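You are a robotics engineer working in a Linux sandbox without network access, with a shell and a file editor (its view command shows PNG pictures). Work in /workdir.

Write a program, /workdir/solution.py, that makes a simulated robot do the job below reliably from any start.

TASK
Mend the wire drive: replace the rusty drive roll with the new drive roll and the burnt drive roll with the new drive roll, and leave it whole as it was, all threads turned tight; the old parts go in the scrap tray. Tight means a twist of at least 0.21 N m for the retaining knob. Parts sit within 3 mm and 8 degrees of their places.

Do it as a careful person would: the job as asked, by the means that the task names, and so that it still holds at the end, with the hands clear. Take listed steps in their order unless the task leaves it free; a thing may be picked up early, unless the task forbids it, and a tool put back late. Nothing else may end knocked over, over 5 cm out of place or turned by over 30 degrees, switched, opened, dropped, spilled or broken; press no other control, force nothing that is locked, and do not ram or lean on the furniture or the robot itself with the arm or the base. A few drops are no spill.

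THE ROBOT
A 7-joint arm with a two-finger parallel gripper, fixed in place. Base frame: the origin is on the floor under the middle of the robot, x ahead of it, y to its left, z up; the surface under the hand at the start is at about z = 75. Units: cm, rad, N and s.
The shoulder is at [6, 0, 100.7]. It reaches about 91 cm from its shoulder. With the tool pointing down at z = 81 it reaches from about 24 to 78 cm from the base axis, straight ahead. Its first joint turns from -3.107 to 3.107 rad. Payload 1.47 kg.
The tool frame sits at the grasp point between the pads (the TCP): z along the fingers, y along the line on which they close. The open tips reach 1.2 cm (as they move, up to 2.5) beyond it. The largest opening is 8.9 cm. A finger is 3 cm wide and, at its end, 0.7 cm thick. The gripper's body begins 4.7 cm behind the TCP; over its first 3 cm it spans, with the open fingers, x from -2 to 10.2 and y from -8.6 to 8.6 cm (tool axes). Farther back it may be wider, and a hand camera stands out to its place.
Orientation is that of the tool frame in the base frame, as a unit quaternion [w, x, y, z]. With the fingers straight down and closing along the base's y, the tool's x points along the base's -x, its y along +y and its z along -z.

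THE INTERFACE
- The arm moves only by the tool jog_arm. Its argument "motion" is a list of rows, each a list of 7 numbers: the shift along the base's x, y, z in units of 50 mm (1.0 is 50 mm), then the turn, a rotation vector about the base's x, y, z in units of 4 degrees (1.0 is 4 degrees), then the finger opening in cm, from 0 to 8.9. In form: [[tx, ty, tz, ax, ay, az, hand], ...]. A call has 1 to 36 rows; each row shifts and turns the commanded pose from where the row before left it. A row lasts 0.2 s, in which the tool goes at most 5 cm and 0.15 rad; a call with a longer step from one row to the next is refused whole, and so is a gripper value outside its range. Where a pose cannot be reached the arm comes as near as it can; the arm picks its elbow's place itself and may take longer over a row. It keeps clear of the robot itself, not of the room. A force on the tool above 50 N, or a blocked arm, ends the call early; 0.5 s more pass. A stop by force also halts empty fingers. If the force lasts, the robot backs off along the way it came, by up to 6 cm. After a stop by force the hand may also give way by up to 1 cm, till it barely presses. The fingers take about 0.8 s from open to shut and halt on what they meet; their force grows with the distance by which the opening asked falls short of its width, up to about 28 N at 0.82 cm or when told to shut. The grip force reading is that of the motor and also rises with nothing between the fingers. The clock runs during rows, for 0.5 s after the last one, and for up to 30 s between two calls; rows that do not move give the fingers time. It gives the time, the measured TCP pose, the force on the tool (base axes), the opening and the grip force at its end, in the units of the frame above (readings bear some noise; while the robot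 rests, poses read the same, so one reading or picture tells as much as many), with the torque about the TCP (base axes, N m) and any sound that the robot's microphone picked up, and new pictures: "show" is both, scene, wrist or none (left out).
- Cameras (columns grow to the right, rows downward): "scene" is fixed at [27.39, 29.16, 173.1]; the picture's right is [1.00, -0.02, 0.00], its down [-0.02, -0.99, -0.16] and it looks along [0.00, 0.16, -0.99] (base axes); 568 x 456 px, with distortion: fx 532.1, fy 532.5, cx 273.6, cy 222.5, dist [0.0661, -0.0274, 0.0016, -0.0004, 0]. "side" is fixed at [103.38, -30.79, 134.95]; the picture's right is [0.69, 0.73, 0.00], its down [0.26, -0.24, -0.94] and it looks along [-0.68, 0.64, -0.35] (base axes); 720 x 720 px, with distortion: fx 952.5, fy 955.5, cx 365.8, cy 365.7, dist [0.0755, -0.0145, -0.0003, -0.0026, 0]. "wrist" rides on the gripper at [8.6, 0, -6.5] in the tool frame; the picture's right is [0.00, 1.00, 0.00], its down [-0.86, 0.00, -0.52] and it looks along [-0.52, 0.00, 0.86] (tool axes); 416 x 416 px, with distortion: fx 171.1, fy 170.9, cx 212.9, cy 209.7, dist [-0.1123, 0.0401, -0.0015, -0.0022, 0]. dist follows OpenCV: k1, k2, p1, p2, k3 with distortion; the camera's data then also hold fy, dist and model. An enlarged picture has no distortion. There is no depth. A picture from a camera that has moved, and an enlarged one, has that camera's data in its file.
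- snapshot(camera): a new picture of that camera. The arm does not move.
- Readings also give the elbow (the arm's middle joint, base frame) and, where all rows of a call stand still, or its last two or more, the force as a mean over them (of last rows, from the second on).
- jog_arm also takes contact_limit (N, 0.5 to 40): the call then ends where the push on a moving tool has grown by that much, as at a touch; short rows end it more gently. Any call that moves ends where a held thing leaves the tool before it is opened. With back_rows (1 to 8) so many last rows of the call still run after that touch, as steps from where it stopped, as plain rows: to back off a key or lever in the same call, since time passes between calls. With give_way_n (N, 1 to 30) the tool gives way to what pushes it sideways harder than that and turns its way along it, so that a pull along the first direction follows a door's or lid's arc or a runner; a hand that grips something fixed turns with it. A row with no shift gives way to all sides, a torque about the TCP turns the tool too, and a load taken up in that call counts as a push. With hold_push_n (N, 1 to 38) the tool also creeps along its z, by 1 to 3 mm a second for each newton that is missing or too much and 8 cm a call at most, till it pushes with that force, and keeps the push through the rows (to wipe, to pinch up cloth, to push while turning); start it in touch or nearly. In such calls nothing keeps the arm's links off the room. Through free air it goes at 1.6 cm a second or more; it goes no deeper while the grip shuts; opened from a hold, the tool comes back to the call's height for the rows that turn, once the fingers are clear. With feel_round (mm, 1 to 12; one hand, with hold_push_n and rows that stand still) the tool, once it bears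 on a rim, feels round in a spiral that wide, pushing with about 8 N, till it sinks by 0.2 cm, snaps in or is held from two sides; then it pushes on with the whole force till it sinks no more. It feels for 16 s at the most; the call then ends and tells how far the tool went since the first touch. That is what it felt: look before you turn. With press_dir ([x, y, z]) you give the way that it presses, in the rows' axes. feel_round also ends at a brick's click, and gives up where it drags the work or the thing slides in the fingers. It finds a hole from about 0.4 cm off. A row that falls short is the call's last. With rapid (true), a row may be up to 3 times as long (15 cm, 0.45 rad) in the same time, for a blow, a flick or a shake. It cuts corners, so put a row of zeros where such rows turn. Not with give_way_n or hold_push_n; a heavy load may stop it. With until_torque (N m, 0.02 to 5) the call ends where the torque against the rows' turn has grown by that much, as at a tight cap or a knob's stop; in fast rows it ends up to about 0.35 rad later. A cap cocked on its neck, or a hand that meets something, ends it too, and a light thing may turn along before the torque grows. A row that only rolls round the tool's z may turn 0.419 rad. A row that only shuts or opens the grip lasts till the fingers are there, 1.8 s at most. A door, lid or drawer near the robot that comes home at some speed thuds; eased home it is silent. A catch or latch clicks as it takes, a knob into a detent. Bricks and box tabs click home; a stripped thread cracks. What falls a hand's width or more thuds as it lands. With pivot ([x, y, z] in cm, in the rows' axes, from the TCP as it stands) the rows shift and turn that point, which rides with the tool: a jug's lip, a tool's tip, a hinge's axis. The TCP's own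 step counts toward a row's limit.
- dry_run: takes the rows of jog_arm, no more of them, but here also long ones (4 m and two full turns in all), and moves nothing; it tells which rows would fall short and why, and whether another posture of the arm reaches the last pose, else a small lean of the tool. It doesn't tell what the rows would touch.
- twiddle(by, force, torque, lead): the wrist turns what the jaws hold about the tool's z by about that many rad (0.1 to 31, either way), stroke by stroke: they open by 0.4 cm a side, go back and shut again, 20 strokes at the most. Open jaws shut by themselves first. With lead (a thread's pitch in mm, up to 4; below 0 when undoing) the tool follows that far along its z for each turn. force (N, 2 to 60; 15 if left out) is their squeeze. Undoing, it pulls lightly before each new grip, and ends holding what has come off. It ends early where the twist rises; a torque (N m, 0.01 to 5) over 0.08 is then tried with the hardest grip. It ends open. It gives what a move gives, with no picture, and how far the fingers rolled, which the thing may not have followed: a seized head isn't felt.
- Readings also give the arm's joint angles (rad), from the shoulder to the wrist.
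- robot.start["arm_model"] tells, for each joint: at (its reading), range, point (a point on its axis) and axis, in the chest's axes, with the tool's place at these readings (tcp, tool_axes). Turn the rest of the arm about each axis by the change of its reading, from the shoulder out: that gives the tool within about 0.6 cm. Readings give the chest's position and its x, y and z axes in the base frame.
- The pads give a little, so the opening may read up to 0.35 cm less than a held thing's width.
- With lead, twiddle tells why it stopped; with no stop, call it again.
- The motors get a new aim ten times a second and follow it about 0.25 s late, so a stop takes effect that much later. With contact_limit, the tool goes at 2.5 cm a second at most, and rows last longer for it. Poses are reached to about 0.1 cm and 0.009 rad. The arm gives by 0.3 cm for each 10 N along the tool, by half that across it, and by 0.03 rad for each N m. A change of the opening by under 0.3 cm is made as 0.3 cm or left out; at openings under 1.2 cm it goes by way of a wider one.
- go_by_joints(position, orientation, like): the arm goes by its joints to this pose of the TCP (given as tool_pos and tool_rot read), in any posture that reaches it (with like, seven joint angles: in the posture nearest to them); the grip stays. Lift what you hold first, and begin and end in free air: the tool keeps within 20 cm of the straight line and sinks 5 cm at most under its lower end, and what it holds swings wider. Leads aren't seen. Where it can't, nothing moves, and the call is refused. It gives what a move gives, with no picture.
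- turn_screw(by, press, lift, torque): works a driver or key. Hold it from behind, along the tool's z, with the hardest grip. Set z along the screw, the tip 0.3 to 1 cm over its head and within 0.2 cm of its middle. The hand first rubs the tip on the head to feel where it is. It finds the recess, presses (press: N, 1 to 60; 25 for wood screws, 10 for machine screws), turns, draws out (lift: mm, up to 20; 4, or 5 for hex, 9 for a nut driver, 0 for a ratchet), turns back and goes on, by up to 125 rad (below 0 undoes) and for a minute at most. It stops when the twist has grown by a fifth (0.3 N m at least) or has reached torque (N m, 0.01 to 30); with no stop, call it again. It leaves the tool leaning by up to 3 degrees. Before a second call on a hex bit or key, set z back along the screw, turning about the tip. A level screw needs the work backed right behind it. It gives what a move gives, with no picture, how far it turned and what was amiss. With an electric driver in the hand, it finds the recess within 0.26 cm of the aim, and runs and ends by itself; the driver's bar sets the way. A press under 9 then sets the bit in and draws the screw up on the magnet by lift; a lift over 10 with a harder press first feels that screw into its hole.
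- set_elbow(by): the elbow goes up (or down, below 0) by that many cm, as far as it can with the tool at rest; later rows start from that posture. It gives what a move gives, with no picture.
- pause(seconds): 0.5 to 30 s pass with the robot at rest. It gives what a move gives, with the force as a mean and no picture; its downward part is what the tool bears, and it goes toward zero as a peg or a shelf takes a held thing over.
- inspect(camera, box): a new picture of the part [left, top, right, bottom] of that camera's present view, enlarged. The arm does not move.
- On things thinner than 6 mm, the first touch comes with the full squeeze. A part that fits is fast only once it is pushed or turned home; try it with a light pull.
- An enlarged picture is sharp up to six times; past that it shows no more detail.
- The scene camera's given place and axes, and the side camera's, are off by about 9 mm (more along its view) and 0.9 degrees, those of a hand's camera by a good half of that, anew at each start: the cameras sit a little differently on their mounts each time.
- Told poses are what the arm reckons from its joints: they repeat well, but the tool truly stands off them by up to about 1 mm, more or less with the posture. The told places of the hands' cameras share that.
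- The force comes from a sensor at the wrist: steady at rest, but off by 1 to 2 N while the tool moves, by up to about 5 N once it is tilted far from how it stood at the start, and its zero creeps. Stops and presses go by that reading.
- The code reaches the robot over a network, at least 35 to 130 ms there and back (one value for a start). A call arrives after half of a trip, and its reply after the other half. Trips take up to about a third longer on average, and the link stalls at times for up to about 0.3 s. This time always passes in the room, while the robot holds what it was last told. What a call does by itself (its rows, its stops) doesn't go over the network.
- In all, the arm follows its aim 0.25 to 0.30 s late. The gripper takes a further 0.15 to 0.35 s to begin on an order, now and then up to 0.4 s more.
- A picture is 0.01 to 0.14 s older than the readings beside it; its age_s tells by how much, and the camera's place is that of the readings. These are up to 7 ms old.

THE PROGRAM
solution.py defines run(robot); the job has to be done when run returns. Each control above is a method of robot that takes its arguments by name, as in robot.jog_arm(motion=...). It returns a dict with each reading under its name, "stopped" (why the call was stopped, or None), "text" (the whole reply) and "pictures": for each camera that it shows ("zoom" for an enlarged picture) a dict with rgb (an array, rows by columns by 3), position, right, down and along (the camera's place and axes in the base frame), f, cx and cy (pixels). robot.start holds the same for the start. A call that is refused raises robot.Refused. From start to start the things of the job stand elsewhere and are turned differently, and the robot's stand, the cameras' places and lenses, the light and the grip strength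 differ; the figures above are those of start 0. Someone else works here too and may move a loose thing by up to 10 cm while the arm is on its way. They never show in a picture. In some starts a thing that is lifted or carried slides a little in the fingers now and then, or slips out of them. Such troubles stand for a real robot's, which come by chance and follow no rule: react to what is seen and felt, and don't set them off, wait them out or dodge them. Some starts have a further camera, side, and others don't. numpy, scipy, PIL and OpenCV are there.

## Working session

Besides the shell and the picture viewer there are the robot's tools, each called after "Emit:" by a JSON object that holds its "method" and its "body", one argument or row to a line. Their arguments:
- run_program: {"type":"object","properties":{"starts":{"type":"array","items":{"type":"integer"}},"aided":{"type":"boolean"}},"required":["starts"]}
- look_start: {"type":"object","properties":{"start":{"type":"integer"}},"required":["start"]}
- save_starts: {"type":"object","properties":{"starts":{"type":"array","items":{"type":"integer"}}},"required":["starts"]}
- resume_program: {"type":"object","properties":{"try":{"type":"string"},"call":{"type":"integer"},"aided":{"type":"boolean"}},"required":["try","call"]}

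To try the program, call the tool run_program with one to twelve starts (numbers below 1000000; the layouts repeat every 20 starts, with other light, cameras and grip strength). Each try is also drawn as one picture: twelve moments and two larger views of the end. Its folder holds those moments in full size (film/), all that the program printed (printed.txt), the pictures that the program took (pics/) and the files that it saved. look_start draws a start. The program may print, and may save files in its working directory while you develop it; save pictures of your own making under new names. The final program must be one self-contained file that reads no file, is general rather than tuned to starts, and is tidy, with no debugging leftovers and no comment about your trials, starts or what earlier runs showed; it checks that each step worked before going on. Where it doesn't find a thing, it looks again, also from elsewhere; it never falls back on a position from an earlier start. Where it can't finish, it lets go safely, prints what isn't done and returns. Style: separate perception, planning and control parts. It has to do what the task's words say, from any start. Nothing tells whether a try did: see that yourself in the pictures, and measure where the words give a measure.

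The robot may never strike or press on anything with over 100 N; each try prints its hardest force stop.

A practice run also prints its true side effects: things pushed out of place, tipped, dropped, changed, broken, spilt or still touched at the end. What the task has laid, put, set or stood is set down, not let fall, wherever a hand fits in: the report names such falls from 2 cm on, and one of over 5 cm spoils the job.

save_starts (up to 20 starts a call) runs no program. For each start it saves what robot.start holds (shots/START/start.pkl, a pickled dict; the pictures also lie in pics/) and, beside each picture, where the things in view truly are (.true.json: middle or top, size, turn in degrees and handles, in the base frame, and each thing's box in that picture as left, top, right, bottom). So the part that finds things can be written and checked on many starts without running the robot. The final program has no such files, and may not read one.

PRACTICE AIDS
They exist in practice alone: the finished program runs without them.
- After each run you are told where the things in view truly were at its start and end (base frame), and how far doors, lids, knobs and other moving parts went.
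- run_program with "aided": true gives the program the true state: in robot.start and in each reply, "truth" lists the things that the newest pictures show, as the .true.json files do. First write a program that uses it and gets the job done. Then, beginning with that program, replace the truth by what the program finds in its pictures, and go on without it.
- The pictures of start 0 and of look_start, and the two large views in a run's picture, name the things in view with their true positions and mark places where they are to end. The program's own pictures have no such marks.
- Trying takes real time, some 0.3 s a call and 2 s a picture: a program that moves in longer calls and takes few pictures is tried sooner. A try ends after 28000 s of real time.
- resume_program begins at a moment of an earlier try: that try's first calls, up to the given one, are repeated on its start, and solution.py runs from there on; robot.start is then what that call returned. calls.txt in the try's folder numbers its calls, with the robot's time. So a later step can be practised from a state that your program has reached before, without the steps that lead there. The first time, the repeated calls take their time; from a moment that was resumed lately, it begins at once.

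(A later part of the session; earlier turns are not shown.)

View /workdir/pics/t.png

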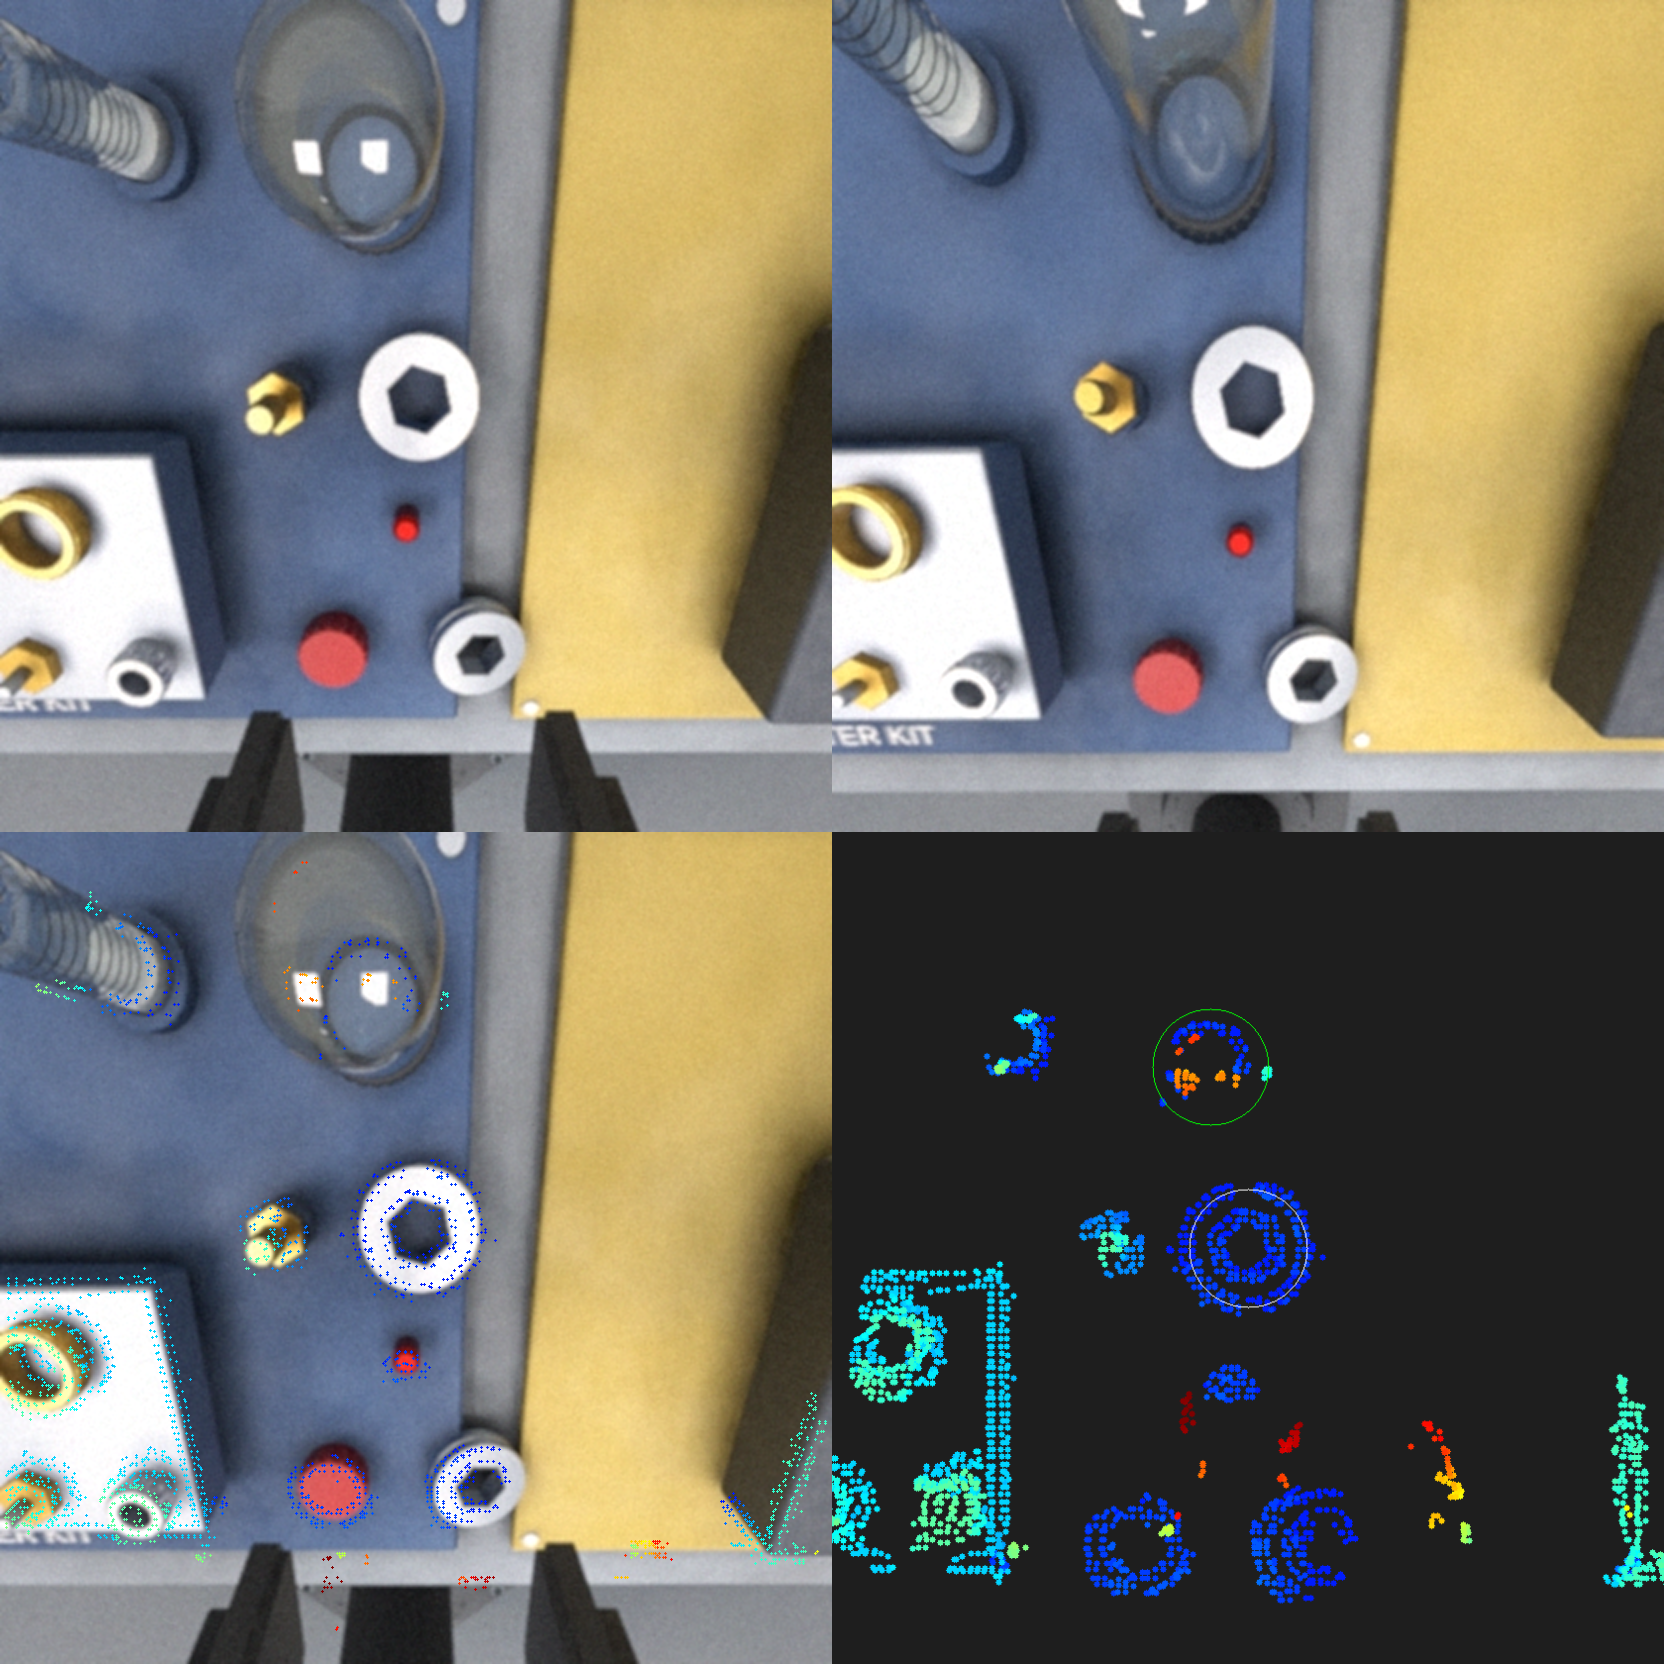

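```bash
cd /workdir && ls runs/014_start1/film runs/014_start1/pics | head -40; python3 - <<'E'
import cv2,glob,numpy as np
fs=sorted(glob.glob('/workdir/runs/014_start1/film/*.png'))
a=cv2.imread(fs[0]).astype(int)
out=[]
for f in [fs[1],fs[4],fs[7],fs[-1]]:
    b=cv2.imread(f).astype(int); out.append(np.clip(np.abs(a-b)*3,0,255).astype(np.uint8))
cv2.imwrite('/workdir/pics/t.png',np.vstack([np.hstack(out[:2]),np.hstack(out[2:])]))
E
```

```text
runs/014_start1/film:
00_0s.png
01_6s.png
02_25s.png
03_37s.png
04_178s.png
05_253s.png
06_300s.png
07_330s.png
08_388s.png
09_430s.png
10_506s.png
11_542s.png

runs/014_start1/pics:
000_scene.json
000_scene.png
000_side.json
000_side.png
000_wrist.json
000_wrist.png
001_wrist.json
001_wrist.png
002_scene.json
002_scene.png
004_zoom.json
004_zoom.png
007_zoom.json
007_zoom.png
009_zoom.json
009_zoom.png
012_zoom.json
012_zoom.png
014_zoom.json
014_zoom.png
017_zoom.json
017_zoom.png
019_zoom.json
019_zoom.png
020_scene.json
```

View /workdir/pics/t.png

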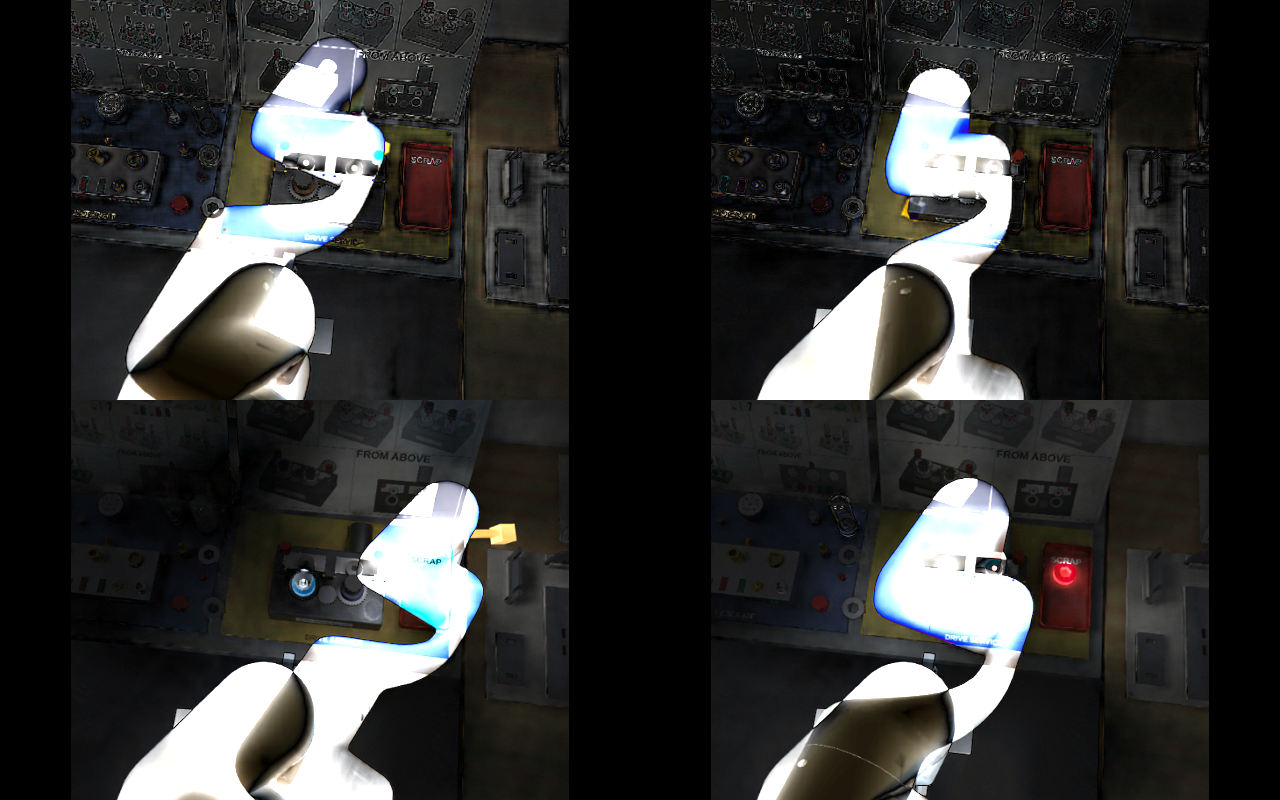

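```bash
cd /workdir && grep -v "   arm" runs/014_start6/log.txt | grep -v "fit_part.* 0\.[012]" | grep -B12 -A22 "new grip" | cut -c1-170; for r in 014_start6 014_start16 014_start14; do echo $r; grep -A16 "> line_up" runs/$r/log.txt | grep -E "line_up|fit_held|stopped in|F \[-?[0-9.]+, -?[0-9.]+, [5-9]" | cut -c1-130; done
```

```text
 828.7    fit_roll_at v56 [32.26 35.55 74.81 y-22.2 t26.0] 0.83 1.0s
 828.7    roll_state v56 new[1.   1.01 0.99] 0.0s
 836.5    raised_points v60 2067 1.5s
 836.5 > pick new drive roll 
 836.5    plan_grasp v60 yaw 135 follow 0.0 room 1.50 0.3s
 855.0 > line_up new drive roll 4.2 0.0 3.2
 861.6    fit_drive v62 [41.64 18.36 80.69 y-45.0 t0.2] 1.00 0.1s
 861.6    fit_held v63 [0.07 0.00 3.10 y157.4 t25.9] 0.80 0.1s
 861.6 > park new drive roll 4.2
 864.8    fit_drive v64 [41.68 18.34 80.69 y-45.0 t0.2] 1.00 0.1s
 864.8    fit_held v65 [0.11 0.00 3.13 y157.5 t26.6] 0.86 0.1s
 866.0 > lower new drive roll 
the new drive roll needs a new grip; trying again
 875.9 > mount_roll new drive roll 4.2
 878.3    fit_drive v66 [41.62 18.38 80.68 y-45.0 t0.2] 1.00 0.1s
 878.3 > find new drive roll
 881.0    spot_rounds v68 0.51@(44.7,9.6,76.3) 0.45@(43.4,9.0,76.3) 0.1s
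 881.0    fit_roll_at v69 [45.47 10.09 77.69 y14.1 t20.2] 0.29 1.0s
 881.0    roll_state v69 new[1.01 1.01 0.99] 0.0s
 881.0    fit_roll_at v70 [43.26 8.70 76.86 y-30.5 t43.0] 0.34 1.0s
 881.0    roll_state v70 new[0.99 1.01 1.  ] 0.0s
 881.0    spot_rounds v70 0.68@(44.9,10.3,81.3) 0.54@(44.5,15.5,81.3) 0.1s
 881.0    fit_roll_at v71 [44.93 10.30 79.90 y26.6 t0.1] 1.00 0.0s
 881.0    roll_state v71 new[1.   1.   0.99] 0.0s
 890.4    raised_points v75 1111 1.2s
 890.4 > pick new drive roll 
 890.4    plan_grasp v75 yaw 95 follow 1.0 room 1.46 0.1s
 904.5 > line_up new drive roll 4.2 0.0 3.2
 908.6    fit_drive v77 [41.63 18.37 80.70 y-45.0 t0.2] 1.00 0.1s
 908.6    fit_held v78 [0.42 -0.01 2.80 y68.8 t0.1] 0.93 0.1s
 909.7    fit_held v79 [0.40 -0.03 2.81 y68.8 t0.1] 0.94 0.1s
 909.7    fit_drive v80 [41.65 18.38 80.69 y-45.0 t0.1] 1.00 0.1s
 931.8    fit_drive v81 [41.63 18.37 80.69 y-45.0 t0.1] 1.00 0.1s
 931.8 > mount_knob retaining knob 4.2
 933.0    fit_drive v83 [41.61 18.37 80.71 y-45.0 t0.2] 1.00 0.1s
014_start6
 325.9 > line_up new drive roll -4.2 0.0 3.2
 331.1    fit_held v27 [0.43 0.02 2.74 y91.7 t0.6] 0.94 0.1s
 332.4    fit_held v28 [0.43 -0.01 2.72 y91.7 t0.6] 0.94 0.1s
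 341.6    arm [38.45 20.97 83.47 y46.4 t0.5] w 3.97 F [-0.3, -0.6, 0.5] Mz 0.0 j7 -0.168 stopped in row 34: the force on the tool 
 343.3    arm [38.46 20.98 83.47 y46.4 t0.5] w 3.97 F [-4.2, -3.4, 9.3] Mz 0.0 j7 -0.169 
 371.1 > line_up retaining knob -4.2 2.15 1.0500000000000003
 374.6    fit_held v40 [-0.03 0.03 3.19 y95.4 t1.9] 0.72 0.8s
 376.5    fit_held v41 [-0.01 0.02 3.21 y95.7 t1.7] 0.75 0.8s
 384.8    arm [38.81 21.38 86.13 y45.3 t2.0] w 3.0 F [0.0, -0.9, 0.4] Mz -0.03 j7 -0.11 stopped in row 17: the force on the tool c
 855.0 > line_up new drive roll 4.2 0.0 3.2
 861.6    fit_held v63 [0.07 0.00 3.10 y157.4 t25.9] 0.80 0.1s
 864.8    fit_held v65 [0.11 0.00 3.13 y157.5 t26.6] 0.86 0.1s
 904.5 > line_up new drive roll 4.2 0.0 3.2
 908.6    fit_held v78 [0.42 -0.01 2.80 y68.8 t0.1] 0.93 0.1s
 909.7    fit_held v79 [0.40 -0.03 2.81 y68.8 t0.1] 0.94 0.1s
 920.5    arm [44.28 15.22 83.49 y23.8 t0.3] w 3.97 F [-0.2, -0.9, -0.3] Mz 0.0 j7 -0.031 stopped in row 34: the force on the tool
 922.2    arm [44.29 15.22 83.48 y23.8 t0.4] w 3.97 F [-4.2, -2.2, 8.2] Mz 0.01 j7 -0.035 
 952.6 > line_up retaining knob 4.2 2.15 1.0500000000000003
 957.9    fit_held v91 [-0.02 -0.01 3.26 y-11.4 t2.1] 0.77 0.3s
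 959.4    fit_held v92 [-0.06 0.02 3.27 y-11.9 t1.6] 0.76 0.2s
 967.2    arm [44.66 15.36 86.17 y43.1 t1.6] w 2.96 F [0.5, -0.4, -0.4] Mz -0.01 j7 -0.419 stopped in row 18: the force on the too
014_start16
 343.5 > line_up new drive roll -4.2 0.0 3.2
 348.6    fit_held v27 [0.33 0.00 2.71 y-32.0 t0.8] 0.95 0.1s
 349.7    fit_held v28 [0.34 -0.03 2.76 y-32.2 t0.9] 0.96 0.1s
 360.8    arm [27.30 46.96 83.45 y87.1 t1.1] w 3.97 F [-0.6, -1.1, -0.1] Mz 0.01 j7 -0.122 stopped in row 34: the force on the too
 362.6    arm [27.30 46.96 83.44 y87.1 t1.0] w 3.97 F [-2.0, -5.2, 8.2] Mz 0.03 j7 -0.119 
 391.6 > line_up retaining knob -4.2 2.15 1.0500000000000003
 395.5    fit_held v40 [0.05 0.03 3.09 y141.2 t0.7] 0.71 0.9s
 397.5    fit_held v41 [0.03 -0.00 3.04 y144.5 t0.7] 0.66 0.8s
 405.0    arm [27.27 47.22 85.96 y88.9 t0.8] w 2.97 F [0.3, -0.8, 0.2] Mz 0.02 j7 -0.209 stopped in row 17: the force on the tool 
 915.7 > line_up new drive roll 4.2 0.0 3.2
 918.2    fit_held v75 [0.42 0.00 2.78 y75.2 t0.5] 0.90 0.1s
 919.3    fit_held v76 [0.44 0.02 2.83 y75.1 t0.5] 0.94 0.1s
 930.9    arm [35.57 46.81 83.44 y74.8 t0.4] w 3.97 F [0.9, -0.6, 0.4] Mz 0.0 j7 -0.26 stopped in row 36: the force on the tool ch
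 932.7    arm [35.58 46.83 83.43 y74.7 t0.3] w 3.97 F [-1.4, -4.7, 9.3] Mz -0.01 j7 -0.262 
 958.4 > line_up retaining knob 4.2 2.15 1.0500000000000003
 962.0    fit_held v88 [0.04 -0.02 3.26 y48.5 t1.6] 0.73 0.8s
 963.9    fit_held v89 [0.05 -0.04 3.26 y48.7 t1.9] 0.80 0.1s
 971.9    arm [35.66 47.09 86.10 y88.1 t2.1] w 2.97 F [1.8, -0.2, -0.1] Mz 0.0 j7 -0.473 stopped in row 19: the force on the tool 
014_start14
 355.8 > line_up new drive roll -4.2 0.0 3.2
 364.0    fit_held v27 [0.35 0.06 2.65 y-45.7 t0.2] 0.94 0.1s
 365.3    fit_held v28 [0.33 0.04 2.65 y-45.7 t0.1] 0.96 0.1s
 376.9    arm [27.31 51.97 83.53 y74.2 t0.3] w 3.94 F [-0.1, 0.5, 0.5] Mz 0.01 j7 0.031 stopped in row 36: the force on the tool c
 378.8    arm [27.32 51.99 83.52 y74.2 t0.1] w 3.94 F [-0.7, -2.3, 8.4] Mz -0.01 j7 0.035 
 405.0 > line_up retaining knob -4.2 2.15 1.0500000000000003
 408.5    fit_held v40 [0.04 0.03 3.24 y121.4 t0.3] 0.77 0.1s
 409.9    fit_held v41 [0.02 0.02 3.19 y124.0 t0.3] 0.75 0.9s
 418.9    arm [27.38 52.29 86.26 y89.0 t0.5] w 2.96 F [0.7, 0.8, 0.2] Mz 0.0 j7 -0.215 stopped in row 19: the force on the tool ch
 918.6 > line_up new drive roll 4.2 0.0 3.2
 925.3    fit_held v63 [0.45 0.05 2.80 y-150.4 t0.3] 0.94 0.1s
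 926.5    fit_held v64 [0.30 -0.01 2.91 y-150.4 t0.5] 0.93 0.1s
 935.9    arm [35.80 51.90 84.70 y89.2 t0.5] w 3.91 F [0.1, 0.0, -0.8] Mz 0.0 j7 -0.421 stopped in row 25: the force on the tool c
 938.8    arm [35.76 51.84 83.60 y89.7 t1.2] w 3.91 F [0.1, -0.1, 0.4] Mz 0.01 j7 -0.424 stopped in row 10: it sank and bears agai
 969.8 > line_up retaining knob 4.2 2.15 1.0500000000000003
 973.6    fit_held v76 [0.04 -0.01 3.42 y39.3 t0.2] 0.76 0.1s
 975.0    fit_held v77 [0.02 -0.00 3.42 y42.0 t0.1] 0.77 0.1s
 982.9    arm [35.81 52.27 86.47 y91.6 t0.3] w 2.92 F [-0.5, 0.5, -1.3] Mz 0.01 j7 -0.429 stopped in row 17: the force on the tool
```

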